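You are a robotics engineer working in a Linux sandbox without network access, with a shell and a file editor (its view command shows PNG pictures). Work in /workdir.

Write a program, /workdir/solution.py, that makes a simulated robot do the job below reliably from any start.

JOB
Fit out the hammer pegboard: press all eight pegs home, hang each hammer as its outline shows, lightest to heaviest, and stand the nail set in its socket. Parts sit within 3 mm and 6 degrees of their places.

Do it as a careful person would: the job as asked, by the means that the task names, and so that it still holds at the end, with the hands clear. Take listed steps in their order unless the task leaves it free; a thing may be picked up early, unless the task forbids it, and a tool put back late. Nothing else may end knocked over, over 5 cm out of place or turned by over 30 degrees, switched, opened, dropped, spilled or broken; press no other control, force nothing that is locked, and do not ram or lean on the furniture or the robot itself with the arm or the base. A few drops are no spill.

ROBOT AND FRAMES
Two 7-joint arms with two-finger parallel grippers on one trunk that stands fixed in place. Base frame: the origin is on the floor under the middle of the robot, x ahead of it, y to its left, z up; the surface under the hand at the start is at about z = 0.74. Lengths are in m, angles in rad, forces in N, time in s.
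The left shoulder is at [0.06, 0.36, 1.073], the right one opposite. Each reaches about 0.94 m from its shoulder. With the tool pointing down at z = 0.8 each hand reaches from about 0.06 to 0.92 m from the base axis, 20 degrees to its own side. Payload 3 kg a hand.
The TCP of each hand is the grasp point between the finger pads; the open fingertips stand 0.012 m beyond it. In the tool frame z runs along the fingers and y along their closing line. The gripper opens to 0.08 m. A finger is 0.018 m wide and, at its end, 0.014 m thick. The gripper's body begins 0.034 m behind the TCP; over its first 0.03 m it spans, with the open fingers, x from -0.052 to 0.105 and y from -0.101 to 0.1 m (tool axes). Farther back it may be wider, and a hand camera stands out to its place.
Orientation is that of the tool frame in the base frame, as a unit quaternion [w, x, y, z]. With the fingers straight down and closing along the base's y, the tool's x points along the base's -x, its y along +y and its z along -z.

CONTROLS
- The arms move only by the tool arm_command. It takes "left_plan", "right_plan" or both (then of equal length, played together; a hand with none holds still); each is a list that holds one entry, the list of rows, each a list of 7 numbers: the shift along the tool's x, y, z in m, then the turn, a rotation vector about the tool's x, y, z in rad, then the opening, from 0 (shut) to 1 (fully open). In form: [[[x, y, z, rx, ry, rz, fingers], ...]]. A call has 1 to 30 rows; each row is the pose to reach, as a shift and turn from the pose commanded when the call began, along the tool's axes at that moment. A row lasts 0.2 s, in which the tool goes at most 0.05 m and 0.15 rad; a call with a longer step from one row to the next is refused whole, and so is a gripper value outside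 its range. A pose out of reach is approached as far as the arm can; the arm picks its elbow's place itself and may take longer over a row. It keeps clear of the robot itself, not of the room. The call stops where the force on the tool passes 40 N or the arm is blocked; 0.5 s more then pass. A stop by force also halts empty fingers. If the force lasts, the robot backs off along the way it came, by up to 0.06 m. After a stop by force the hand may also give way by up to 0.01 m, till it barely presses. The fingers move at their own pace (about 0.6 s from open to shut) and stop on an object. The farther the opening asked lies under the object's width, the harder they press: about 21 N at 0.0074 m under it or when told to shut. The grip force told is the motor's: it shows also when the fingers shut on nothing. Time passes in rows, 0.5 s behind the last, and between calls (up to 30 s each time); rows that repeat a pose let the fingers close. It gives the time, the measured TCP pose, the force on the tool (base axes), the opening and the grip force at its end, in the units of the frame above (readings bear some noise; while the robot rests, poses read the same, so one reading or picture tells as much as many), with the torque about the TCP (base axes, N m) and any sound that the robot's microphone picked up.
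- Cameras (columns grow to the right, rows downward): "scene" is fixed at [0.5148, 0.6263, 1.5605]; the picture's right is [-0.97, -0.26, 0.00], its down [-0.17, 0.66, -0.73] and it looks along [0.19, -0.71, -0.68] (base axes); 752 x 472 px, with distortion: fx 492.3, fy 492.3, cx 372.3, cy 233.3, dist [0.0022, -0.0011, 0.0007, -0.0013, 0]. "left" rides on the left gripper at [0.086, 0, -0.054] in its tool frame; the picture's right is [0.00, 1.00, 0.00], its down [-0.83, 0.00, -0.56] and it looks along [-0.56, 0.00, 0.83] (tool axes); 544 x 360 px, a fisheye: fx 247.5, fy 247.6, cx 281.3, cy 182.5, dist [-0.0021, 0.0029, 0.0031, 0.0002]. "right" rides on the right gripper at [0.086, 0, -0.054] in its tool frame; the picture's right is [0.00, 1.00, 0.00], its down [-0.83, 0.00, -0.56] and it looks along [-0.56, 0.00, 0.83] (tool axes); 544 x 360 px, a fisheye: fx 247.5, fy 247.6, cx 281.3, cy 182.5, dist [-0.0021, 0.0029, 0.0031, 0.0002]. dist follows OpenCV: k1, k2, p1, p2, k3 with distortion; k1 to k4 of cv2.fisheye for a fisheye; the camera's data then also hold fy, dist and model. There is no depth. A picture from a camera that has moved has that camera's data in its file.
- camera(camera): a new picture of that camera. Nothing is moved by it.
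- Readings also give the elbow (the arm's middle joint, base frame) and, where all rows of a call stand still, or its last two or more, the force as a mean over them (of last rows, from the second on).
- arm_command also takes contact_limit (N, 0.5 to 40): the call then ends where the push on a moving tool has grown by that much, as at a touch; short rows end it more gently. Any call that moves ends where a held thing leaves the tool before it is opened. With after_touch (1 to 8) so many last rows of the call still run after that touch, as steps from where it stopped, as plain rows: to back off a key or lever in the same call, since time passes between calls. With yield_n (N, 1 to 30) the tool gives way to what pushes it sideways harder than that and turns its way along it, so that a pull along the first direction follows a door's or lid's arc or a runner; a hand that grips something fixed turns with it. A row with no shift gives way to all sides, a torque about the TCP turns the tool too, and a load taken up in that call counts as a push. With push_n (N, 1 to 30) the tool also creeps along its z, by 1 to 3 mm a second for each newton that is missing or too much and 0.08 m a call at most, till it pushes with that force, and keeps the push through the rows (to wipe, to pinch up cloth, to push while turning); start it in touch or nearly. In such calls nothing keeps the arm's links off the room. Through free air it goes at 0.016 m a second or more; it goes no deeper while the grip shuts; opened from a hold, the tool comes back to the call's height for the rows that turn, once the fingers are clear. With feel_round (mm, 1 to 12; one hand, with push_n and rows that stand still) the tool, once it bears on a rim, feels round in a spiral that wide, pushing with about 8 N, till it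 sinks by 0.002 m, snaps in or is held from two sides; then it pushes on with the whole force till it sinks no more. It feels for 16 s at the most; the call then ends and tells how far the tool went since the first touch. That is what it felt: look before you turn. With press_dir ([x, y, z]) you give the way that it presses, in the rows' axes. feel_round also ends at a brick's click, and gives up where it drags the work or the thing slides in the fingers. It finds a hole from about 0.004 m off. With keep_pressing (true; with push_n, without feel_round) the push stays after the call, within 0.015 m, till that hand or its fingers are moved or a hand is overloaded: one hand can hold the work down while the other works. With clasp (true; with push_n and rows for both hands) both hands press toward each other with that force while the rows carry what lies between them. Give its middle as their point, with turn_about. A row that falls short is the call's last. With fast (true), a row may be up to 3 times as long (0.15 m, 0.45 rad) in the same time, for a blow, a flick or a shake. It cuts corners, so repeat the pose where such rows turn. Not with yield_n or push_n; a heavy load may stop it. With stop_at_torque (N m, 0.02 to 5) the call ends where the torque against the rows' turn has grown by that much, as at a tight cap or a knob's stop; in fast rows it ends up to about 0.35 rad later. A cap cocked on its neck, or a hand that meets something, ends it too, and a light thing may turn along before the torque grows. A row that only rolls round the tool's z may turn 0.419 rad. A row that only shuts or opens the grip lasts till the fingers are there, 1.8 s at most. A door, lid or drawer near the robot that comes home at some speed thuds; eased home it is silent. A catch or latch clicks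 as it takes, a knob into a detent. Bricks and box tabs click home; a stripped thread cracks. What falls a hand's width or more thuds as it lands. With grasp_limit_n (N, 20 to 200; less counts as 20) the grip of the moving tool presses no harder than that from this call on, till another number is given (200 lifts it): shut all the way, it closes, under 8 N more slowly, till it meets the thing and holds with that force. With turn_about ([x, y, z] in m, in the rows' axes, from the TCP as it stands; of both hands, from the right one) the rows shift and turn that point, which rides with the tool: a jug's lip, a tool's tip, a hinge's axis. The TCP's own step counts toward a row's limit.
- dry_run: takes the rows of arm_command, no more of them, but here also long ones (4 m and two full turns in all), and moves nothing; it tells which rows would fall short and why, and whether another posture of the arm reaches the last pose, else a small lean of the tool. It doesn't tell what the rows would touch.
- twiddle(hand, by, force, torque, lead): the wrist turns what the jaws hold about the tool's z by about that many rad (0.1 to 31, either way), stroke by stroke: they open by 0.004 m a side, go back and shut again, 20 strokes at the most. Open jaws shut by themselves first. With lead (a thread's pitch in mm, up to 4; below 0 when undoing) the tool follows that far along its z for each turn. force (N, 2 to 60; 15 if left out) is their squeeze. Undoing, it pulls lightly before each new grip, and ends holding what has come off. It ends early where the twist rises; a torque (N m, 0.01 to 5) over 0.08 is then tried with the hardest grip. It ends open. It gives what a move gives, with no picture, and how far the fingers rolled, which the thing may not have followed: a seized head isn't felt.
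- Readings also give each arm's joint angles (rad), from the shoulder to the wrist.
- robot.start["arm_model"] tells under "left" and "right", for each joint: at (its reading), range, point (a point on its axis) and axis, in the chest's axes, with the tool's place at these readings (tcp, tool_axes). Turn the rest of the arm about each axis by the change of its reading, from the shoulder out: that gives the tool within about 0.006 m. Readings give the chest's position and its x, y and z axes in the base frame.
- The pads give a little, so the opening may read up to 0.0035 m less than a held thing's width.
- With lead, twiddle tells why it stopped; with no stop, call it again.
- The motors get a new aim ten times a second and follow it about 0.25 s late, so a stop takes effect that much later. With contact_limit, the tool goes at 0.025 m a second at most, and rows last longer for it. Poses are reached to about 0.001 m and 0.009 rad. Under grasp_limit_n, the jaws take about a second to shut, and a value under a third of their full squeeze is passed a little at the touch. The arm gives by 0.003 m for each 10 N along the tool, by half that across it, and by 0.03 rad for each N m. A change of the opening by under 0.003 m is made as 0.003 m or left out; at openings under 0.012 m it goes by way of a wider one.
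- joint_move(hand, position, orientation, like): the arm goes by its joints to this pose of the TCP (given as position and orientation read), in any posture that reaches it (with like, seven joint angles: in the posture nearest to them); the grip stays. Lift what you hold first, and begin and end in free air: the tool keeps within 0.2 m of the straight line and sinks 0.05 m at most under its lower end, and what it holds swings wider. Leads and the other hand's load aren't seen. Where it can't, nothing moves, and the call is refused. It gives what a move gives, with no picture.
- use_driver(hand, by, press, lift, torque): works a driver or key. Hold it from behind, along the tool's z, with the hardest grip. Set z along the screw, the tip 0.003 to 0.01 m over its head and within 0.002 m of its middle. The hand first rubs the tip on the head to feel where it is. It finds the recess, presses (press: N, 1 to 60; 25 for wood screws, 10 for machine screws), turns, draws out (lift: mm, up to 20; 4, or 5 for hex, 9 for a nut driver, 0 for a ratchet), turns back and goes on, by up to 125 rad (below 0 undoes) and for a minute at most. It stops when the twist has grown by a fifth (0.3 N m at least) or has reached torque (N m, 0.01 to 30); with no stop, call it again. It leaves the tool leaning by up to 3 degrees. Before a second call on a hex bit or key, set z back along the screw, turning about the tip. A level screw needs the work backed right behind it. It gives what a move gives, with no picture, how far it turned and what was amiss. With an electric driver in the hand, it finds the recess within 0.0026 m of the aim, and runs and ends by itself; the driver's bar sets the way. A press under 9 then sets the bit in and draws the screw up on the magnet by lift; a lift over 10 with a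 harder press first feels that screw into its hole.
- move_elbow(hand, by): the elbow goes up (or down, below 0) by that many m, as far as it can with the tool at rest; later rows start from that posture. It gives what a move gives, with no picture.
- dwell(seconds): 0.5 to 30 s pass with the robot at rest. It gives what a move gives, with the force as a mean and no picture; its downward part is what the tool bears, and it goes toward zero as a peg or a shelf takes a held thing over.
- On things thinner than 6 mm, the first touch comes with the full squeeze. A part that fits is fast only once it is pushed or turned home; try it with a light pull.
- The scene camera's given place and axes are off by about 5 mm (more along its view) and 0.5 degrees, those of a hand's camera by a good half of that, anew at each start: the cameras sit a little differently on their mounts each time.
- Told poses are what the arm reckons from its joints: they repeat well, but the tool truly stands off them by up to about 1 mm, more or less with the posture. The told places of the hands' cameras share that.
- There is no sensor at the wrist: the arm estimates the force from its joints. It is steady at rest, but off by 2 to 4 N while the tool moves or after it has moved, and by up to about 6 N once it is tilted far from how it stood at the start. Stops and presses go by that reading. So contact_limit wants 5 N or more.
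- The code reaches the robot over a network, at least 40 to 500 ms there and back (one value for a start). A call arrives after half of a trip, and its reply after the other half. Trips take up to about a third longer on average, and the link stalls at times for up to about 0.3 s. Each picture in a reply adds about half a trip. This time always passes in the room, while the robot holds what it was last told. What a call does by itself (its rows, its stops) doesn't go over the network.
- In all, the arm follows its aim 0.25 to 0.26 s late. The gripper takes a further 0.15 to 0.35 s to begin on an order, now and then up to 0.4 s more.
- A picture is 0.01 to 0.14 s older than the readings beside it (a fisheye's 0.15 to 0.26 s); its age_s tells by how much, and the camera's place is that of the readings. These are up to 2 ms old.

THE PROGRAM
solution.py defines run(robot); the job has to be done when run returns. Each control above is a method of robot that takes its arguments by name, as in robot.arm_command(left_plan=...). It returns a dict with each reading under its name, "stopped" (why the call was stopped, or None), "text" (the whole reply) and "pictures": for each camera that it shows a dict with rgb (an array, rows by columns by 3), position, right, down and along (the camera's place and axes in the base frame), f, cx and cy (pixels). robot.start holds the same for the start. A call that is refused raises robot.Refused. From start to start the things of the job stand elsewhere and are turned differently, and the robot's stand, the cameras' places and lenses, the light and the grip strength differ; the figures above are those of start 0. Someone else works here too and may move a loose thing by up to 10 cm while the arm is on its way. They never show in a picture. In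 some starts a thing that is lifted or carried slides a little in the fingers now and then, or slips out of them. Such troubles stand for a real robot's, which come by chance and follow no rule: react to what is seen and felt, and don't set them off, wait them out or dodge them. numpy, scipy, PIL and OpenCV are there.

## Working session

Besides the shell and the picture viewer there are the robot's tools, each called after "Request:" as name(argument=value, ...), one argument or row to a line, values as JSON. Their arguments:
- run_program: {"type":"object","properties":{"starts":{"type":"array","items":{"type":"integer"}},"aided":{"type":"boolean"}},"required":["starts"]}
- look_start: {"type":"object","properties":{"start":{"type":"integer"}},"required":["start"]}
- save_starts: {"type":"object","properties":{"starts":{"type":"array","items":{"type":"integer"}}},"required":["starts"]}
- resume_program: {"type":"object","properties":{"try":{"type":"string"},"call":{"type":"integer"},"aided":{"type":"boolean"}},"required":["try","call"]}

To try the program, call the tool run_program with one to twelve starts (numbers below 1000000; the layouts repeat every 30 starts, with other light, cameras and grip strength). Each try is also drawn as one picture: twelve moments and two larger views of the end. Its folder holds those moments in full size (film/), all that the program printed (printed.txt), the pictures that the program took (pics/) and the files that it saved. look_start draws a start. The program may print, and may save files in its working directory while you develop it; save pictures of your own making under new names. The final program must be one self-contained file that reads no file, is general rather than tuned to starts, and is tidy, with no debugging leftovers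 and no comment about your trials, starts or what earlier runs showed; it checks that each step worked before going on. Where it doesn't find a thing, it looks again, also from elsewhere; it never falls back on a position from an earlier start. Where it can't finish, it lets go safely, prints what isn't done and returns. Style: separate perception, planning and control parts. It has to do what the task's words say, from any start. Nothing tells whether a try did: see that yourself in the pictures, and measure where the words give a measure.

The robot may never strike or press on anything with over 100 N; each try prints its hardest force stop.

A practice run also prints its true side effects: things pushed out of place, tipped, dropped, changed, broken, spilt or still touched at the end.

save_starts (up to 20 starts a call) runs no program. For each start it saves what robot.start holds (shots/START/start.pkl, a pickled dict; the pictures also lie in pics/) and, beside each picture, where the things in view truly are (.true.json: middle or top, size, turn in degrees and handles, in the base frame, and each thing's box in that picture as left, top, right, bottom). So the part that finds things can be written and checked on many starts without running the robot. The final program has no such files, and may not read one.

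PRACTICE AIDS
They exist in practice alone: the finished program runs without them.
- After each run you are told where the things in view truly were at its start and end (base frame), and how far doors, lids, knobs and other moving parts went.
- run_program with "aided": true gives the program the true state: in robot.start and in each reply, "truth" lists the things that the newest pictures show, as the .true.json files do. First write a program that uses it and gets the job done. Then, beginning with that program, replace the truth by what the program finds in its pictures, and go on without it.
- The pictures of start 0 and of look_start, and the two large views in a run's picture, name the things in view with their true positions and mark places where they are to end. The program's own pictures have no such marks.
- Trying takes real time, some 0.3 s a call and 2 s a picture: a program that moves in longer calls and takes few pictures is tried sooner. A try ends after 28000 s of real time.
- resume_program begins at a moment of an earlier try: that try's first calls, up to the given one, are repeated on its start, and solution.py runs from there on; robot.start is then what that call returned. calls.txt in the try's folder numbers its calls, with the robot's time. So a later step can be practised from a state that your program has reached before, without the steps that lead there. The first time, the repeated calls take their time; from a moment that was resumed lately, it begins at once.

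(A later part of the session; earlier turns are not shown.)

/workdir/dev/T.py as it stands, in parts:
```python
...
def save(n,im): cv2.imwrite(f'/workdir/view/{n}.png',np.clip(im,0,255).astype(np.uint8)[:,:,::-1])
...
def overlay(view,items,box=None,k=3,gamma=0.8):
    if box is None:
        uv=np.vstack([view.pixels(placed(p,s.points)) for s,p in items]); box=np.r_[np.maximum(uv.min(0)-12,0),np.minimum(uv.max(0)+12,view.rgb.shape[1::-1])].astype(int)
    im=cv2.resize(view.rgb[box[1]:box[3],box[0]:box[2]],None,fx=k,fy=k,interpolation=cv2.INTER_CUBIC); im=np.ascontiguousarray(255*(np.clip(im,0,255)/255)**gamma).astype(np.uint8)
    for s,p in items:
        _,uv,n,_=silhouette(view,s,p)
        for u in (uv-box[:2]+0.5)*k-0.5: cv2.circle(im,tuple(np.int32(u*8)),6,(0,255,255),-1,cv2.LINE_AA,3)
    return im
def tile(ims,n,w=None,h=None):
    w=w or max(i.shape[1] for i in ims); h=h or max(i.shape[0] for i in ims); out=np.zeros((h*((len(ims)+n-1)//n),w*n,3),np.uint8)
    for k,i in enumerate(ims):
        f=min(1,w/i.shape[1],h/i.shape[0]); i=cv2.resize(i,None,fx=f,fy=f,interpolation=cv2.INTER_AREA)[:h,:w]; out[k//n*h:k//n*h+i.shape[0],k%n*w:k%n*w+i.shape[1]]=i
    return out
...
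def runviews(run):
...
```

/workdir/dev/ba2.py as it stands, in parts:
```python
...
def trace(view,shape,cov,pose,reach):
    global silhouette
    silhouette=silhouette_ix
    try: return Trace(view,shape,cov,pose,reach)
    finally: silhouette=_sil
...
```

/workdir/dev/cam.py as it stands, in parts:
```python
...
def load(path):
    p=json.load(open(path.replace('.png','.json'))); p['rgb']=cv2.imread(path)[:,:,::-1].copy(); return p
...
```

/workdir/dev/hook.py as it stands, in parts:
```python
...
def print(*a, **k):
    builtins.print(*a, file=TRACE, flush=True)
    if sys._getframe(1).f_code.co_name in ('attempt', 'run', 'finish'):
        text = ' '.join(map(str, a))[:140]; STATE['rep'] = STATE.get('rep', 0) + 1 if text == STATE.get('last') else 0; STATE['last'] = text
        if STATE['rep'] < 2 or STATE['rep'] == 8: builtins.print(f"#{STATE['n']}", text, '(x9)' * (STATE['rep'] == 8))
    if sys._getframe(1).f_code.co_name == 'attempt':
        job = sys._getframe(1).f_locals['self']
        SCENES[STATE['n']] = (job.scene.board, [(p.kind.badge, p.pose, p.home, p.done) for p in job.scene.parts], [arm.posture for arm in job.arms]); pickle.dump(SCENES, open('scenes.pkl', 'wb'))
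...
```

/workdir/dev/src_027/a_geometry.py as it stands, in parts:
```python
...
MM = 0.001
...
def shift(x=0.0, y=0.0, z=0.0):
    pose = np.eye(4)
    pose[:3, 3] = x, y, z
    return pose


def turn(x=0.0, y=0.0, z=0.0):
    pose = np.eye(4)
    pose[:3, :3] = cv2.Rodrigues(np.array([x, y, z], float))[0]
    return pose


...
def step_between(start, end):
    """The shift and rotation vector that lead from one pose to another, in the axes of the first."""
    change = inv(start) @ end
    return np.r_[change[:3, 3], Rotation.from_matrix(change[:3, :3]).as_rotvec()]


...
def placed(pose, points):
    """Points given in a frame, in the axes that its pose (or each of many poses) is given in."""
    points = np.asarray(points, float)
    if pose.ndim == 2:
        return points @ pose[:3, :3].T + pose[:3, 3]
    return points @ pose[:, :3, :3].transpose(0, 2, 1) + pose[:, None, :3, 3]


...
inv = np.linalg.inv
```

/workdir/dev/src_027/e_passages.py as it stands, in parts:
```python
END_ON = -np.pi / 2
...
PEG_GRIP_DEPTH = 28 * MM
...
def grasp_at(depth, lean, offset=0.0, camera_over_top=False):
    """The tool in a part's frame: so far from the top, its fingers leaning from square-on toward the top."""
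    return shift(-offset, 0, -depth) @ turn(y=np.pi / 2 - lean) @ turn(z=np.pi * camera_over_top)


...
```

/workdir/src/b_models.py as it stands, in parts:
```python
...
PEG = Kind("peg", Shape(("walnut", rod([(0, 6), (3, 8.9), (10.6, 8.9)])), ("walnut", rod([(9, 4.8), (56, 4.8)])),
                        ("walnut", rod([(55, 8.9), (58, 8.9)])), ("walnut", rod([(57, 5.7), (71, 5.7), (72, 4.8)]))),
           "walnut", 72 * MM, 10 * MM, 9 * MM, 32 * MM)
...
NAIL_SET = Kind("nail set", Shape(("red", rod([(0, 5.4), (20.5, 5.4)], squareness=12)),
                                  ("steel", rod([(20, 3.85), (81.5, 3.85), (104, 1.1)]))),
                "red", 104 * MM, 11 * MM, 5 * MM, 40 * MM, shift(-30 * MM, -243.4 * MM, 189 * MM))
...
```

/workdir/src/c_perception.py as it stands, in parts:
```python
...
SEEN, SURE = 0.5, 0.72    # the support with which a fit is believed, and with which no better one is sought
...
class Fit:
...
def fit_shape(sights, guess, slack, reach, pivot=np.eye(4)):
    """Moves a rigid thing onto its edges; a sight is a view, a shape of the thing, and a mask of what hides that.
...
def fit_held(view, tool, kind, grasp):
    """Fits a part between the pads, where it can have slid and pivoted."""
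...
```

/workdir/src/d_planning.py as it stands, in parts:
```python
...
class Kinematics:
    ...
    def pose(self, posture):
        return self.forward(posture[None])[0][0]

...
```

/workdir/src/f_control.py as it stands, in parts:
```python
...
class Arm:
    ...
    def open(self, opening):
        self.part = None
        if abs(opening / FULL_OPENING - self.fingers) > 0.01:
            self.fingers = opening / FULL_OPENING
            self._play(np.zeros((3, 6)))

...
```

View /workdir/view/a.png

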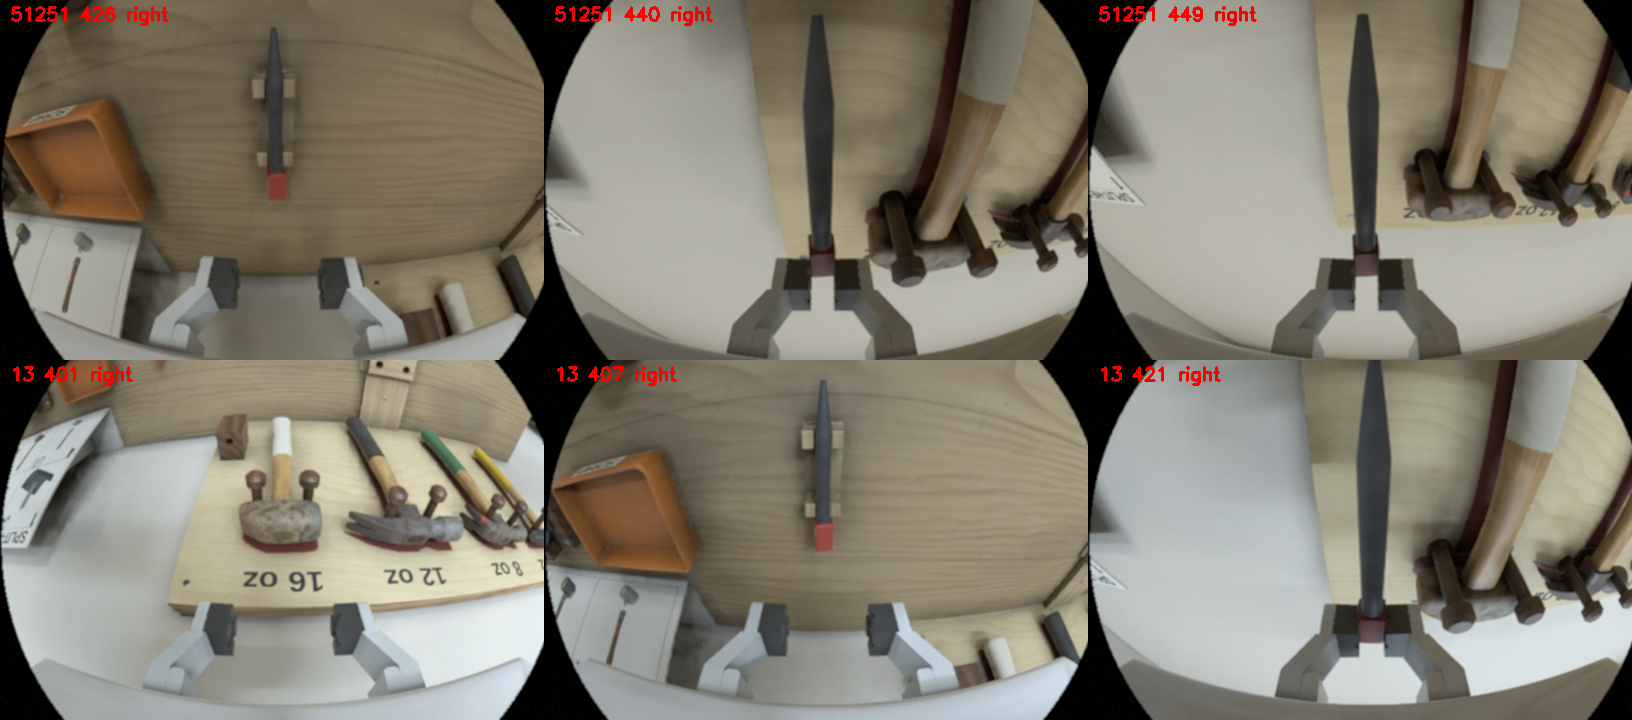

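```bash
cd /workdir && export OMP_NUM_THREADS=1 && cat > dev/y5.py <<'EOF'
exec(open('/workdir/dev/T.py').read())
for f in sorted(glob.glob('/workdir/runs/02*/scenes.pkl')):
    sc=pickle.load(open(f,'rb')); b=list(sc.values())[-1][0]
    print(f.split('/')[-2], 'tilt', b[2,:2], 'z at cradle', round(placed(b,(-0.186,-0.37,0))[2]*1000-740,1), 'z at left', round(placed(b,(-0.2,0.27,0))[2]*1000-740,1),'x at top',round(b[0,2]*260,1))
EOF
python3 dev/y5.py; grep -h "update red" runs/02[1-9]_*/trace.txt | grep err | cut -c1-150 | head -30
```

```text
023_start0 tilt [ 0.0003 -0.002 ] z at cradle 0.7 z at left -0.6 x at top -0.1
023_start11 tilt [-0.0034 -0.0006] z at cradle 0.9 z at left 0.5 x at top 0.9
023_start13 tilt [ 0.0029 -0.0049] z at cradle 1.3 z at left -1.9 x at top -0.7
023_start5 tilt [-0.0014 -0.0005] z at cradle 0.4 z at left 0.1 x at top 0.4
023_start7 tilt [-0.0032  0.0001] z at cradle 0.5 z at left 0.7 x at top 0.8
024_start34128 tilt [-0.0003 -0.001 ] z at cradle 0.4 z at left -0.2 x at top 0.1
024_start36200 tilt [-0.0008 -0.0022] z at cradle 0.9 z at left -0.4 x at top 0.2
025_start1 tilt [-0.0035 -0.0028] z at cradle 1.7 z at left -0.0 x at top 0.9
025_start2 tilt [0.0013 0.0034] z at cradle -1.5 z at left 0.7 x at top -0.3
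025_start4 tilt [ 0.0013 -0.0069] z at cradle 2.3 z at left -2.1 x at top -0.3
025_start6 tilt [-0.0051  0.0002] z at cradle 0.9 z at left 1.1 x at top 1.3
025_start8 tilt [ 0.001  -0.0028] z at cradle 0.8 z at left -1.0 x at top -0.3
025_start9 tilt [-0.0056  0.0005] z at cradle 0.9 z at left 1.3 x at top 1.5
026_start1 tilt [-0.0019 -0.0038] z at cradle 1.8 z at left -0.7 x at top 0.5
026_start10 tilt [-0.0046 -0.0018] z at cradle 1.5 z at left 0.4 x at top 1.2
026_start2 tilt [0.0006 0.0032] z at cradle -1.3 z at left 0.8 x at top -0.2
026_start4 tilt [ 0.0011 -0.0075] z at cradle 2.6 z at left -2.3 x at top -0.3
026_start6 tilt [-0.0049  0.    ] z at cradle 0.9 z at left 1.0 x at top 1.3
026_start9 tilt [-0.005   0.0001] z at cradle 0.9 z at left 1.0 x at top 1.3
027_start40020 tilt [-0.0001 -0.0031] z at cradle 1.2 z at left -0.8 x at top 0.0
027_start51251 tilt [-0.003  -0.0049] z at cradle 2.4 z at left -0.7 x at top 0.8
029_start51251 tilt [-0.0029 -0.0051] z at cradle 2.4 z at left -0.8 x at top 0.8
update red FOUND err [-1.3  0.1 -1. ] truth [ 684. -384.  756.] yaw -90.0 tilt 90
update red [ 0.  -1.  -0.5 -0.4 -0.  -0. ] err [-1.1  0.   0.6] truth [ 684. -384.  756.] yaw -90.0 tilt 90
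update red FOUND err [-3.2 -0.7 -0.2] truth [ 684. -384.  756.] yaw -90.0 tilt 90
update red FOUND err [-5.5 -1.6  0.3] truth [ 684. -384.  756.] yaw -90.0 tilt 90
update red [-0.  -1.1  0.1 -0.1 -0.  -0. ] err [-0.9 -0.4  1.1] truth [ 684. -384.  756.] yaw -90.0 tilt 90
update red FOUND err [-3.  -2.9 -0.2] truth [ 684. -384.  756.] yaw -90.0 tilt 90
update red [ 0.  -3.2 -0.1  0.2 -0.  -0. ] err [-0.8 -0.3  0.9] truth [ 684. -384.  756.] yaw -90.0 tilt 90
update red FOUND err [-1.4 -2.   0.9] truth [ 684. -434.  756.] yaw -90.0 tilt 90
update red [-0.   0.8 -0.2 -0.5  0.  -0. ] err [-0.1 -0.4  0.9] truth [ 684. -434.  756.] yaw -90.0 tilt 90
update red FOUND err [ 1.4  0.3 -1. ] truth [ 685. -442.  747.] yaw -31.0 tilt 92
update red [-0.  -0.   0.1 -0.1 -0.   0. ] err [ 1.2  0.3 -1. ] truth [ 685. -442.  747.] yaw -31.0 tilt 92
update red [-0.  -0.  -0.   0.1 -0.   0. ] err [ 1.2  0.3 -1. ] truth [ 685. -442.  747.] yaw -31.0 tilt 92
update red [ 0.  0. -0. -0. -0. -0.] err [ 1.2  0.3 -1. ] truth [ 685. -442.  747.] yaw -31.0 tilt 92
update red [ 0.   0.1 -0.  -0.   0.  -0. ] err [ 1.3  0.3 -1. ] truth [ 685. -442.  747.] yaw -31.0 tilt 92
update red [-0.  -0.1  0.1  0.   0.  -0. ] err [ 1.2  0.2 -1. ] truth [ 685. -442.  747.] yaw -31.0 tilt 92
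update red [ 0.   0.1  0.  -0.1 -0.   0. ] err [ 1.2  0.2 -1. ] truth [ 685. -442.  747.] yaw -31.0 tilt 92
update red [-0. -0. -0.  0. -0. -0.] err [ 1.2  0.3 -1. ] truth [ 685. -442.  747.] yaw -31.0 tilt 92
update red [ 0.  -0.  -0.   0.1  0.   0. ] err [ 1.3  0.3 -1. ] truth [ 685. -442.  747.] yaw -31.0 tilt 92
update red [-0.  0.  0. -0. -0. -0.] err [ 1.3  0.3 -1. ] truth [ 685. -442.  747.] yaw -31.0 tilt 92
update red [ 0.  -0.2  0.   0.1  0.   0. ] err [ 1.2  0.3 -1. ] truth [ 685. -442.  747.] yaw -31.0 tilt 92
update red [-0.   0.1  0.   0.   0.   0. ] err [ 1.2  0.3 -1. ] truth [ 685. -442.  747.] yaw -31.0 tilt 92
update red [ 0.   0.   0.1 -0.  -0.  -0. ] err [ 1.2  0.2 -1. ] truth [ 685. -442.  747.] yaw -31.0 tilt 92
update red [-0.  0. -0. -0. -0.  0.] err [ 1.2  0.2 -1. ] truth [ 685. -442.  747.] yaw -31.0 tilt 92
update red [-0.  -0.1 -0.1  0.  -0.   0. ] err [ 1.2  0.3 -1. ] truth [ 685. -442.  747.] yaw -31.0 tilt 92
update red [ 0.   0.1  0.  -0.1 -0.   0. ] err [ 1.2  0.2 -1. ] truth [ 685. -442.  747.] yaw -31.0 tilt 92
update red [ 0. -0.  0.  0. -0. -0.] err [ 1.2  0.2 -1. ] truth [ 685. -442.  747.] yaw -31.0 tilt 92
update red [ 0.  -0.1 -0.   0.1 -0.   0. ] err [ 1.2  0.2 -1. ] truth [ 685. -442.  747.] yaw -31.0 tilt 92
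update red [ 0.   0.   0.1 -0.   0.   0. ] err [ 1.2  0.2 -1. ] truth [ 685. -442.  747.] yaw -31.0 tilt 92
update red [-0.  -0.  -0.1  0.  -0.  -0. ] err [ 1.3  0.3 -1. ] truth [ 685. -442.  747.] yaw -31.0 tilt 92
update red FOUND err [-3.9 -0.6  0.5] truth [ 684. -384.  756.] yaw -90.0 tilt 90
```

```bash
cd /workdir && export OMP_NUM_THREADS=1 && grep -h "fit_held" runs/02[479]_*/trace.txt | grep -o "fit_held [a-z]* s=[0-9.]* v=[0-9.]* w=[0-9.]*" | sed 's/[svw]=//g' | sort -k5 -n | head -12; grep -h "fit_placed" runs/02[479]_*/trace.txt | grep -o "fit_placed [a-z]* s=[0-9.]* v=[0-9.]* w=[0-9.]*" | sed 's/[svw]=//g' | sort -k5 -n | head -12; cat > dev/y6.py <<'EOF'
exec(open('/workdir/dev/T.py').read())
S,L,V=runviews('029_start51251')
k=NAIL_SET; grasp=grasp_at(0.011,0.15,(12*np.cos(.15)+9*np.sin(.15)+2.5-11)*MM)
ims=[]
for n in (440,449):
  v=V[n]; tool=v.tool
  for sx in (0.0015,0.003):
    res=[]
    for slide,pivot in product((0,5,-5),(0,0.12,-0.12,0.3,-0.3)):
        g=tool@turn(y=pivot)@inv(grasp)@shift(z=slide*MM)
        f=fit_shape([(v,k.shape,v.fingers)],g,[sx,0.0005,0.004,0.012,0.12,0],10,shift(*grasp[:3,3]))
        res.append((f.support+f.weakest,slide,pivot,f))
    for r in [res[0]]+sorted(res,key=lambda r:-r[0])[:2]:
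        f=r[3]; print(n,sx,r[1:3],round(f.support,2),round(f.weakest,2),step_between(tool@inv(grasp)@shift(*grasp[:3,3]), f.pose@shift(*grasp[:3,3]))*[1e3,1e3,1e3,57.3,57.3,57.3],'tilt',np.degrees(f.pose[:2,2]).round(1), placed(f.pose,(0,0,-0.052)))
    ims.append(overlay(v,[(k.shape,res[0][3].pose)],k=3))
save('a',tile(ims,4))
EOF
python3 dev/y6.py
```

```text
fit_held walnut 0.68 0.69 0.47
fit_held red 0.90 0.84 0.56
fit_held walnut 0.76 0.76 0.57
fit_held red 0.91 0.86 0.60
fit_held walnut 0.81 0.86 0.64
fit_held black 0.72 0.58 0.65
fit_held walnut 0.75 0.89 0.66
fit_held walnut 0.76 0.86 0.66
fit_held walnut 0.77 0.84 0.71
fit_held walnut 0.87 0.84 0.72
fit_held walnut 0.87 0.81 0.73
fit_held walnut 0.87 0.86 0.73
fit_placed walnut 0.38 1.00 0.31
fit_placed walnut 0.66 1.00 0.59
fit_placed red 0.82 1.00 0.61
fit_placed red 0.83 1.00 0.61
fit_placed red 0.82 1.00 0.62
fit_placed red 0.82 1.00 0.62
fit_placed red 0.82 1.00 0.62
fit_placed red 0.84 1.00 0.62
fit_placed red 0.86 1.00 0.62
fit_placed red 0.82 1.00 0.63
fit_placed red 0.82 1.00 0.63
fit_placed red 0.84 1.00 0.63
440 0.0015 (0, 0) 0.9 0.56 [ 4.267   0.0663 -1.1268 -0.3297 -8.0752 -0.    ] tilt [-7.9  0.5] [ 0.8181 -0.3582  0.9345]
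440 0.0015 (-5, 0) 0.9 0.59 [ 4.9034  0.0287 -0.9557 -0.3001 -7.5277 -0.    ] tilt [-7.3  0.5] [ 0.8183 -0.3582  0.9346]
440 0.0015 (0, -0.12) 0.9 0.57 [ 4.8866  0.0228 -0.9746 -0.2947 -7.5775 -0.0177] tilt [-7.4  0.5] [ 0.8183 -0.3582  0.9346]
440 0.003 (0, 0) 0.93 0.6 [10.445  -0.2698  0.5416 -0.0287 -1.8943  0.    ] tilt [-1.7  0.2] [ 0.8199 -0.3583  0.9353]
440 0.003 (0, 0.12) 0.93 0.68 [11.0704 -0.2725  0.8039 -0.0179 -1.1558  0.0011] tilt [-1.   0.2] [ 0.82   -0.3583  0.9355]
440 0.003 (5, 0) 0.93 0.67 [ 9.8106 -0.2557  0.6356 -0.0362 -2.2976 -0.    ] tilt [-2.1  0.2] [ 0.8195 -0.3583  0.9354]
449 0.0015 (0, 0) 0.85 0.53 [ 3.7616 -0.1648 -1.4761  0.0603 -8.288  -0.    ] tilt [-8.3  0.3] [ 0.7734 -0.3585  0.9339]
449 0.0015 (5, 0.12) 0.86 0.56 [ 3.9853 -0.1282 -1.386   0.0346 -8.0287 -0.0021] tilt [-8.   0.3] [ 0.7735 -0.3584  0.934 ]
449 0.0015 (0, -0.12) 0.85 0.55 [ 3.6784 -0.1626 -1.4696  0.0579 -8.325   0.0035] tilt [-8.3  0.3] [ 0.7734 -0.3585  0.9339]
449 0.003 (0, 0) 0.91 0.55 [ 9.0986 -0.2338  0.0996  0.1566 -2.6246 -0.    ] tilt [-2.6  0.2] [ 0.7748 -0.3585  0.9347]
449 0.003 (5, 0.12) 0.93 0.6 [12.2318 -0.3272  0.5845  0.2453  0.4032 -0.0147] tilt [0.4 0. ] [ 0.7758 -0.3585  0.9349]
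449 0.003 (5, -0.12) 0.92 0.59 [10.0656 -0.2701  0.1027  0.1814 -1.9712  0.0109] tilt [-2.   0.1] [ 0.7753 -0.3585  0.9346]
```

View /workdir/view/a.png

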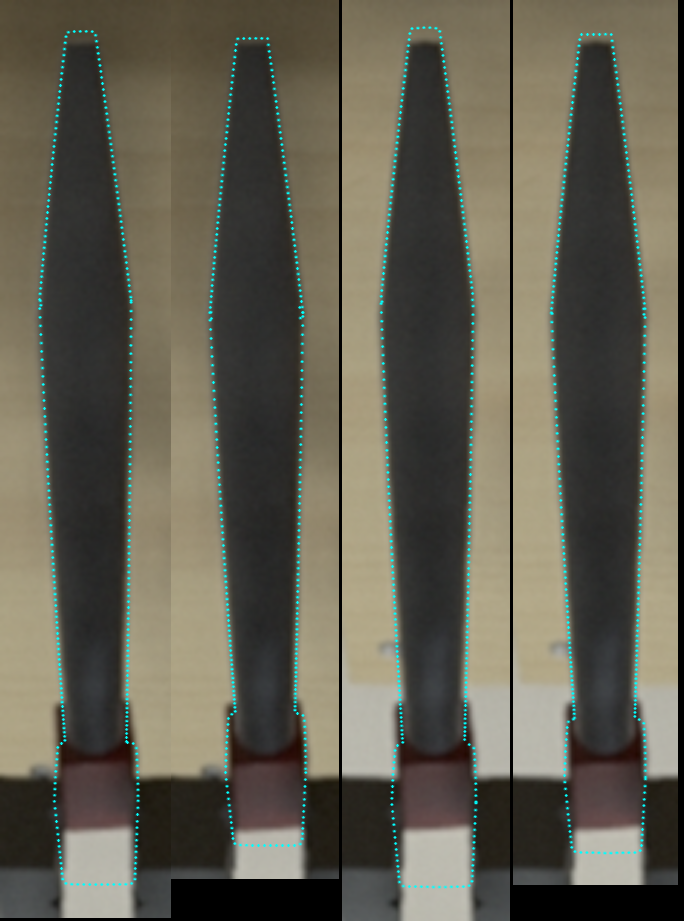

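```bash
cd /workdir && export OMP_NUM_THREADS=1 && cat > dev/y7.py <<'EOF'
exec(open('/workdir/dev/T.py').read())
for f in sorted(glob.glob('/workdir/runs/0[12]*/log.pkl')):
    if f.split('/')[-2]<'018': continue
    try: S,L=pickle.load(open(f,'rb'))
    except Exception: continue
    h='right'
    for i,(n,kw,r) in enumerate(L[:-12]):
        if n=='arm_command' and 'right_plan' in kw and len(kw['right_plan'][0])==5 and not np.any(kw['right_plan'][0]) and r['right_position'][2]<0.77 and 0.006<r['right_opening']<0.012 and abs(r['right_position'][0]-0.75)<0.04:
            ops=[x[2].get('right_opening',0)*1000 for x in L[i:i+10]]
            if ops[1]<ops[0]-0.15 or min(ops[:8])<9 or sys.argv[1:]: print(f.split('/')[-2],i+1,'z',r['right_position'][2],'grip',r['right_gripper_force'],np.round(ops,1),[round(x[2]['right_wrist_force'][2],1) for x in L[i-1:i+3]])
            break
EOF
python3 dev/y7.py all | awk 'NR%3==0' | head -24; echo; python3 dev/y7.py
```

```text
018_start11236 396 z 0.7604 grip 38.8 [10.4 10.4 10.4 10.4 10.4 10.4 10.4 10.4 10.4 10.4] [0.2, -2.2, -0.1, -0.7]
018_start4085 395 z 0.7616 grip 42.0 [10.4 10.4 10.4 10.4 10.4 10.4 10.4 10.4 10.4 10.4] [1.3, 1.2, -0.2, 0.2]
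018_start7149 453 z 0.7602 grip 42.5 [10.3 10.3 10.3 10.3 10.3 10.3 10.3 10.3 10.3 10.3] [1.9, 2.1, -2.4, -1.7]
020_start13506 360 z 0.76 grip 43.0 [10.3 10.3 10.3 10.3 10.3 10.3 10.3 10.3 10.3 10.3] [1.9, 1.9, -0.7, -0.1]
020_start16850 439 z 0.7607 grip 33.1 [10.4 10.4 10.4 10.4 10.4 10.4 10.4 10.4 10.4 10.4] [0.2, 0.8, -2.3, -3.1]
020_start20183 369 z 0.7609 grip 27.9 [10.5 10.5 10.5 10.5 10.5 10.5 10.5 10.5 10.5 10.5] [-1.2, -0.9, -0.9, -2.9]
020_start23517 363 z 0.7608 grip 35.4 [10.3 10.3 10.3 10.3 10.3 10.3 10.3 10.3 10.3 10.3] [1.5, 1.4, -0.7, -1.9]
021_start21 235 z 0.7614 grip 30.9 [10.4 10.4 10.4 10.4 10.4 69.7 69.7 69.7 69.7 69.7] [1.0, 1.4, 0.4, 0.0]
022_start0 424 z 0.7621 grip 20.7 [10.4 10.4 10.4 10.4 64.   0.   0.   0.   0.   0. ] [1.6, 1.3, 0.5, -0.9]
022_start7 435 z 0.7612 grip 34.9 [10.3 10.3 10.3 10.3 10.3 64.2  0.   0.   0.   0. ] [1.2, 0.8, -0.9, -1.3]
023_start13 471 z 0.7623 grip 24.1 [10.6 10.6 10.6 10.6 10.6 10.6 10.6 64.2  0.   0. ] [0.6, 0.8, -0.8, -0.6]
024_start16850 415 z 0.7608 grip 32.6 [10.4 10.4 10.4 10.4 10.4 10.4 10.4 10.4 10.4 10.4] [-1.5, -2.0, -3.5, -2.6]
024_start31015 404 z 0.7609 grip 40.5 [10.4 10.4 10.4 10.4 10.4 10.4 10.4 10.4 10.4 10.4] [2.3, 2.6, -0.9, -0.7]
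024_start34128 414 z 0.7612 grip 39.1 [10.3 10.3 10.3 10.3 10.3 10.3 10.3 10.3 10.3 10.3] [1.6, 1.1, 0.7, 0.8]
024_start37222 398 z 0.7629 grip 41.8 [10.2 10.2 10.2 10.2 10.2 10.2 10.2 10.2 10.2 10.2] [1.4, 1.3, -0.3, 0.3]
025_start1 451 z 0.762 grip 33.7 [10.4 10.4 10.4 10.4 10.1 10.1 10.1 10.1 10.1 10.1] [0.9, 0.0, -2.8, -2.4]
025_start6 419 z 0.7617 grip 22.4 [10.5 10.5 10.5 10.5 10.5 10.5 10.5 10.5 10.5 10.5] [0.6, 0.6, 1.1, -0.6]
026_start1 464 z 0.7629 grip 33.6 [10.4 10.4 10.4 10.4 10.4 10.4 10.4 10.4 10.4 10.4] [0.7, 1.4, -3.2, -3.1]
026_start4 509 z 0.7636 grip 39.8 [10.3 10.3 10.3 10.3  2.3  0.   0.   0.   0.   0. ] [2.4, 2.1, -0.4, 0.9]
027_start40020 414 z 0.7621 grip 30.4 [10.3 10.3 10.3 10.3 10.3 10.3 10.3  0.   0.   0. ] [0.9, 0.9, -1.1, 0.0]
027_start43083 376 z 0.7622 grip 42.3 [10.4 10.4 10.4 10.4 10.4 10.4 10.4 10.4 10.1 10.1] [0.1, -0.1, -1.4, -1.2]
027_start46146 364 z 0.7613 grip 39.1 [10.3 10.3 10.3 10.3 10.3 10.3 10.3 10.3 10.3 10.3] [-0.1, -0.2, -2.7, -3.7]
027_start49209 381 z 0.762 grip 44.0 [10.1 10.1 10.1 10.1 10.1 10.1 10.1 10.1 10.1 10.1] [-1.9, -1.3, -1.4, -1.8]
029_start13 410 z 0.7629 grip 23.7 [10.4 10.4 10.4 10.4 10.4 10.4 10.4 10.4 10.4 10.4] [1.3, 1.7, 0.0, 0.2]

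020_start17961 398 z 0.7618 grip 25.8 [10.6 10.6 10.6 10.6 10.6 10.6 10.6  0.   0.   0. ] [1.8, 0.4, -1.9, -1.4]
022_start0 424 z 0.7621 grip 20.7 [10.4 10.4 10.4 10.4 64.   0.   0.   0.   0.   0. ] [1.6, 1.3, 0.5, -0.9]
022_start10 301 z 0.7577 grip 31.0 [9. 9. 9. 9. 9. 0. 9. 9. 9. 9.] [-0.5, -0.1, -2.4, -2.0]
022_start3 390 z 0.7609 grip 42.0 [10.3 10.3 10.3 10.3 63.6  0.   0.   0.   0.   0. ] [-0.6, -0.6, -1.2, 0.5]
022_start7 435 z 0.7612 grip 34.9 [10.3 10.3 10.3 10.3 10.3 64.2  0.   0.   0.   0. ] [1.2, 0.8, -0.9, -1.3]
023_start11 449 z 0.7614 grip 22.9 [10.6 10.6 10.6 10.6 63.6  0.   0.   0.   0.   0. ] [0.8, 0.9, 0.4, -0.6]
024_start36200 416 z 0.7613 grip 28.9 [10.3 10.3 10.3  0.   0.   0.   0.   0.   0.   0. ] [-0.3, -0.6, -3.6, -1.1]
026_start4 509 z 0.7636 grip 39.8 [10.3 10.3 10.3 10.3  2.3  0.   0.   0.   0.   0. ] [2.4, 2.1, -0.4, 0.9]
027_start40020 414 z 0.7621 grip 30.4 [10.3 10.3 10.3 10.3 10.3 10.3 10.3  0.   0.   0. ] [0.9, 0.9, -1.1, 0.0]
029_start51251 429 z 0.7625 grip 39.7 [10.1  9.8  9.8  9.8  9.8  9.8  9.8  9.8  9.8  9.8] [0.4, 0.5, -0.2, -0.6]
```

```bash
cd /workdir && export OMP_NUM_THREADS=1 && cat > dev/y8.py <<'EOF'
exec(open('/workdir/dev/T.py').read())
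import re
def best_fit2(sights, guesses, slack, reach, pivot=np.eye(4)):
    best = Fit(guesses[0], 0.0, 0.0)
    for guess in guesses:
        fit = fit_shape(sights, guess, slack, reach, pivot)
        best = max(best, fit, key=lambda fit: (fit.support+fit.weakest) * (fit.visible > 0.15))
        if best.weakest > SURE:
            break
    return best
bf1=best_fit
for d in sorted(glob.glob('/workdir/runs/02[479]_*')):
    tr=open(d+'/trace.txt').read().split('\n'); last=0; todo=[]
    for l in tr:
        m=re.match(r'\s+#(\d+)',l)
        if m: last=int(m.group(1))
        m=re.match(r'fit_held walnut s=(\S+) v=\S+ w=(\S+)',l)
        if m and float(m.group(2))<0.76: todo.append((last+2,l[:110]))
    if not todo: continue
    S,L,V=runviews(d.split('/')[-1])
    for k,l in todo:
        v=V[k]; tool=v.tool; tilt=min((0,.12,-.12,.24,-.24),key=lambda t:(tool@inv(grasp_at(PEG_GRIP_DEPTH,END_ON+t)))[0,2])
        grasp=grasp_at(PEG_GRIP_DEPTH,END_ON+tilt); print(d.split('/')[-1],k,l)
        for best_fit in (bf1,best_fit2):
            t=time.time(); f=fit_held(v,tool,PEG,grasp); print('   ',round(f.support,2),round(f.weakest,2),(step_between(tool@inv(grasp)@shift(*grasp[:3,3]), f.pose@shift(*grasp[:3,3]))*[1e3,1e3,1e3,57.3,57.3,57.3]).round(1),'tip',(placed(f.pose,(0,0,-0.072))*1000).round(1),round(time.time()-t,1))
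        nx=[r[v.hand+'_position'] for n,kw,r in L[k:k+6] if 'snap' in r.get('text','')]
EOF
python3 dev/y8.py
```

```text
024_start31015 59 fit_held walnut s=0.76 v=0.76 w=0.57 moved [ 0.5  0.1  0.2 -0.2  0.1 -0. ]  (0.0s)
    0.76 0.57 [ 0.5  0.1  0.2 -0.2  0.1 -0. ] tip [ 856.9  113.3 1007.8] 0.1
    0.77 0.57 [ 0.4  0.1  0.2 -0.2  0.1  0. ] tip [ 856.9  113.3 1007.8] 3.4
024_start33107 218 fit_held walnut s=0.78 v=0.86 w=0.75 moved [-0.1  0.  -0.7 -0.5  0.2  0. ]  (0.0s)
    0.78 0.75 [-0.1  0.  -0.7 -0.5  0.2  0. ] tip [ 906.3 -215.8  992.9] 0.1
    0.78 0.75 [-0.1  0.  -0.7 -0.5  0.2  0. ] tip [ 906.3 -215.8  992.9] 0.0
024_start34128 57 fit_held walnut s=0.87 v=0.84 w=0.72 moved [ 1.6 -0.  -1.1 -0.1  0.6 -0. ]  (0.0s)
    0.87 0.72 [ 1.6 -0.  -1.1 -0.1  0.6 -0. ] tip [910.3 -67.9 991.7] 0.1
    0.88 0.73 [ 1.6 -0.  -1.1 -0.1  0.5  0. ] tip [910.3 -67.9 991.7] 0.1
024_start35149 159 fit_held walnut s=0.87 v=0.74 w=0.75 moved [ 0.3  0.1  0.4 -0.  -0.3 -0. ]  (0.0s)
    0.87 0.75 [ 0.3  0.1  0.4 -0.  -0.3 -0. ] tip [ 858.9  -93.  1007.1] 0.0
    0.87 0.75 [ 0.3  0.1  0.4 -0.  -0.3 -0. ] tip [ 858.9  -93.  1007.1] 0.0
024_start38274 108 fit_held walnut s=0.87 v=0.86 w=0.73 moved [ 1.   0.  -1.6 -0.2 -0.3  0. ]  (0.0s)
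    0.87 0.73 [ 1.   0.  -1.6 -0.2 -0.3  0. ] tip [ 911.4   48.2 1001.5] 0.1
    0.87 0.73 [ 1.   0.  -1.6 -0.2 -0.3  0. ] tip [ 911.4   48.2 1001.5] 0.1
027_start41041 59 fit_held walnut s=0.76 v=0.86 w=0.66 moved [-0.3 -0.1 -0.2  0.1  0.2 -0. ]  (0.1s)
    0.76 0.66 [-0.3 -0.1 -0.2  0.1  0.2 -0. ] tip [ 857.9  115.1 1008.1] 0.1
    0.76 0.71 [  2.6  -0.1   1.8   0.1 -11.8   0. ] tip [ 854.9  103.1 1008.1] 4.2
027_start43083 220 fit_held walnut s=0.77 v=0.84 w=0.71 moved [ 1.4  0.  -2.  -0.2  0.4  0. ]  (0.0s)
    0.77 0.71 [ 1.4  0.  -2.  -0.2  0.4  0. ] tip [ 860.6 -213.6  992. ] 0.0
    0.79 0.74 [ 1.4  0.  -2.  -0.2  0.4 -0. ] tip [ 860.6 -213.6  992. ] 0.1
027_start46146 35 fit_held walnut s=0.87 v=0.81 w=0.73 moved [ 0.4  0.1 -0.7  0.  -0.1 -0. ]  (0.1s)
    0.87 0.73 [ 0.4  0.1 -0.7  0.  -0.1 -0. ] tip [ 858.9  206.2 1007.4] 0.0
    0.87 0.73 [ 0.4  0.1 -0.7  0.  -0.1 -0. ] tip [ 858.9  206.2 1007.4] 0.0
027_start51251 109 fit_held walnut s=0.68 v=0.69 w=0.47 moved [ 0.3  0.1  5.1 -0.2 18.9  0. ]  (2.6s)
    0.68 0.47 [ 0.3  0.1  5.1 -0.2 18.9  0. ] tip [ 851.5   78.1 1006.8] 2.9
    0.67 0.51 [ 1.7  0.1 13.8 -0.1  2.   0. ] tip [ 845.1   64.  1007. ] 2.9
027_start51251 219 fit_held walnut s=0.81 v=0.86 w=0.64 moved [ 1.7  0.1 -0.5 -0.2  0.8  0. ]  (0.0s)
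    0.81 0.64 [ 1.7  0.1 -0.5 -0.2  0.8  0. ] tip [ 858.3 -193.5 1007.5] 0.0
    0.81 0.64 [ 1.7  0.  -0.5 -0.2  0.8  0. ] tip [ 858.3 -193.5 1007.5] 2.1
029_start13 176 fit_held walnut s=0.80 v=0.81 w=0.75 moved [ 0.8  0.1 -0.5 -0.4  0.2  0. ] err [0.9 0.9 0. ] truth [ 820.  -92
    0.8 0.75 [ 0.8  0.1 -0.5 -0.4  0.2  0. ] tip [ 856.9  -91.3 1007.3] 0.0
    0.8 0.75 [ 0.8  0.1 -0.5 -0.4  0.2  0. ] tip [ 856.9  -91.3 1007.3] 0.0
029_start51251 60 fit_held walnut s=0.75 v=0.89 w=0.66 moved [ 0.9  0.2 -1.7 -0.1  0.3 -0. ] err [ 0.   0.3 -0.2] truth [ 825.  
    0.75 0.66 [ 0.9  0.2 -1.7 -0.1  0.3 -0. ] tip [ 861.    63.3 1007.7] 0.0
    0.76 0.66 [ 0.8  0.2 -1.7 -0.1  0.3 -0. ] tip [ 861.    63.3 1007.7] 1.8
029_start51251 173 fit_held walnut s=0.83 v=0.89 w=0.74 moved [ 0.5 -0.1 -0.9 -0.2 -0.6 -0. ] err [0.6 0.3 0.8] truth [ 822. -192
    0.83 0.74 [ 0.5 -0.1 -0.9 -0.2 -0.6 -0. ] tip [ 858.6 -191.7 1007.5] 0.0
    0.83 0.74 [ 0.5 -0.1 -0.9 -0.2 -0.6 -0. ] tip [ 858.6 -191.7 1007.5] 0.0
```

```bash
cd /workdir && export OMP_NUM_THREADS=1 && cat > dev/y9.py <<'EOF'
exec(open('/workdir/dev/T.py').read())
import re
k_=NAIL_SET
for d in sorted(glob.glob('/workdir/runs/02[479]_*'))[int(sys.argv[1])::2]:
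    tr=open(d+'/trace.txt').read().split('\n'); last=0; todo=[]
    for l in tr:
        m=re.match(r'\s+#(\d+)',l)
        if m: last=int(m.group(1))
        m=re.match(r'fit_held red s=(\S+) v=\S+ w=(\S+)',l)
        if m: todo.append((last+2,l[:110]))
    S,L,V=runviews(d.split('/')[-1])
    for k,l in todo:
        if k not in V: continue
        v=V[k]; tool=v.tool
        g=lambda lean: grasp_at(0.011,lean,(12*np.cos(lean)+9*abs(np.sin(lean))+2.5-11)*MM)
        lean=max((0,.15,-.15,-.3),key=lambda t:(tool@inv(g(t)))[2,2]); grasp=g(lean)
        if (tool@inv(grasp))[2,2]<0.98: continue
        out=[]
        for sx in (0.0015,0.004):
            f=fit_shape([(v,k_.shape,v.fingers)],tool@inv(grasp),[sx,0.0005,0.004,0.012,0.12,0],10,shift(*grasp[:3,3]))
            out.append((f.support,f.weakest,*(step_between(tool@inv(grasp)@shift(*grasp[:3,3]), f.pose@shift(*grasp[:3,3]))*[1e3,1e3,1e3,57.3,57.3,57.3])[[0,2,4]],placed(f.pose,(0,0,-0.104))[0]*1000))
        print(d.split('/')[-1],lean,np.round(out[0],2),np.round(out[1],2))
EOF
python3 dev/y9.py 0 > /tmp/o0 & python3 dev/y9.py 1 > /tmp/o1; wait; cat /tmp/o0 /tmp/o1 | tr -s ' '
```

```text
024_start16850 0.15 [ 1. 1. 0.47 -0.28 1.1 857.16] [ 1. 1. 0.47 -0.3 1.07 857.2 ]
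024_start30014 0.15 [ 1. 1. 0.02 0.1 0.49 809.25] [ 1. 1. 0.02 0.1 0.46 809.29]
024_start32056 0.15 [ 1. 1. -1.05 0.43 1.09 854.97] [ 1. 1. -1.06 0.43 1.09 854.96]
024_start34128 0.15 [ 1. 1. 2.09 -0.05 1.76 860.42] [ 1. 1. 2.14 -0.03 1.81 860.38]
024_start36200 0.15 [ 1. 1. 2.26 2.06 1.64 859.92] [ 1. 1. 2.28 2.06 1.66 859.91]
024_start38274 0.15 [ 1. 1. 1.22 1.37 0.47 861.51] [ 1. 1. 1.23 1.37 0.47 861.53]
027_start40020 0.15 [ 1. 1. 4. 2.28 -0.33 810.86] [ 1. 1. 4.04 2.32 -0.28 810.82]
027_start42062 0.15 [ 1. 1. 2.67 0.02 1.15 808.9 ] [ 1. 1. 2.68 0.01 1.14 808.92]
027_start44104 0.15 [ 1. 1. 1.19 0.91 0.65 810.31] [ 1. 1. 1.23 0.93 0.72 810.24]
027_start46146 0.15 [ 1. 1. -0.34 0.83 0.74 809.34] [ 1. 1. -0.34 0.82 0.74 809.33]
027_start48188 0.15 [ 1. 1. 1.47 1.42 1.63 809.82] [ 1. 1. 1.48 1.42 1.6 809.89]
027_start50230 0.15 [ 1. 1. 1.57 1.06 0.33 810.18] [ 1. 1. 1.58 1.08 0.36 810.14]
029_start13 0.15 [ 1. 1. 2.7 0.37 0.38 810.06] [ 1. 1. 2.71 0.38 0.4 810.04]
024_start17961 0.15 [ 1. 1. 0. 1.28 0.91 808.05] [ 1. 1. 0. 1.28 0.91 808.05]
024_start31015 0.15 [ 1. 1. 0.83 1.48 1.02 809.38] [ 1. 1. 0.83 1.48 1.02 809.39]
024_start33107 0.15 [ 1. 1. 3.47 0.32 0.68 859.69] [ 1. 1. 3.5 0.33 0.7 859.69]
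024_start35149 0.15 [ 1. 1. 1.8 0.81 0.29 811.55] [ 1. 1. 1.81 0.81 0.3 811.54]
024_start37222 0.15 [ 1. 1. 2.5 0.15 0.57 813.7 ] [ 1. 1. 2.52 0.16 0.58 813.7 ]
024_start39295 0.15 [ 1. 1. 0.8 0.71 1.18 808.33] [ 1. 0.99 0.81 0.72 1.21 808.3 ]
027_start41041 0.15 [ 1. 0.98 -1.12 -3.11 -0.1 810.71] [ 1. 1. -1.13 -3.13 -0.12 810.73]
027_start43083 0.15 [ 1. 1. 2.41 1.82 1.22 810.51] [ 1. 1. 2.43 1.83 1.24 810.5 ]
027_start45125 0.15 [ 1. 1. 1.38 0.92 1.66 809.11] [ 1. 1. 1.42 0.93 1.7 809.08]
027_start47167 0.15 [ 1. 1. 2.53 1.8 -0.05 810.23] [ 1. 1. 2.57 1.84 -0. 810.19]
027_start49209 0.15 [ 1. 1. 1.22 0.71 0.2 809.58] [ 1. 1. 1.23 0.71 0.2 809.57]
027_start51251 0.15 [ 1. 1. 1.61 -0.21 0.55 809.59] [ 1. 1. 1.62 -0.21 0.57 809.57]
029_start51251 0.15 [ 0.9 0.56 4.27 -1.13 -8.08 825.24] [ 0.99 0.98 12.98 1.05 0.69 819.82]
029_start51251 0.15 [ 0.85 0.53 3.76 -1.48 -8.29 780.93] [ 0.99 0.97 12.83 0.82 1.12 774.83]
029_start51251 0.15 [ 0.91 0.56 5.25 1.39 -2.73 812.4 ] [ 1. 1. 7.81 1.94 -0.04 810.59]
```

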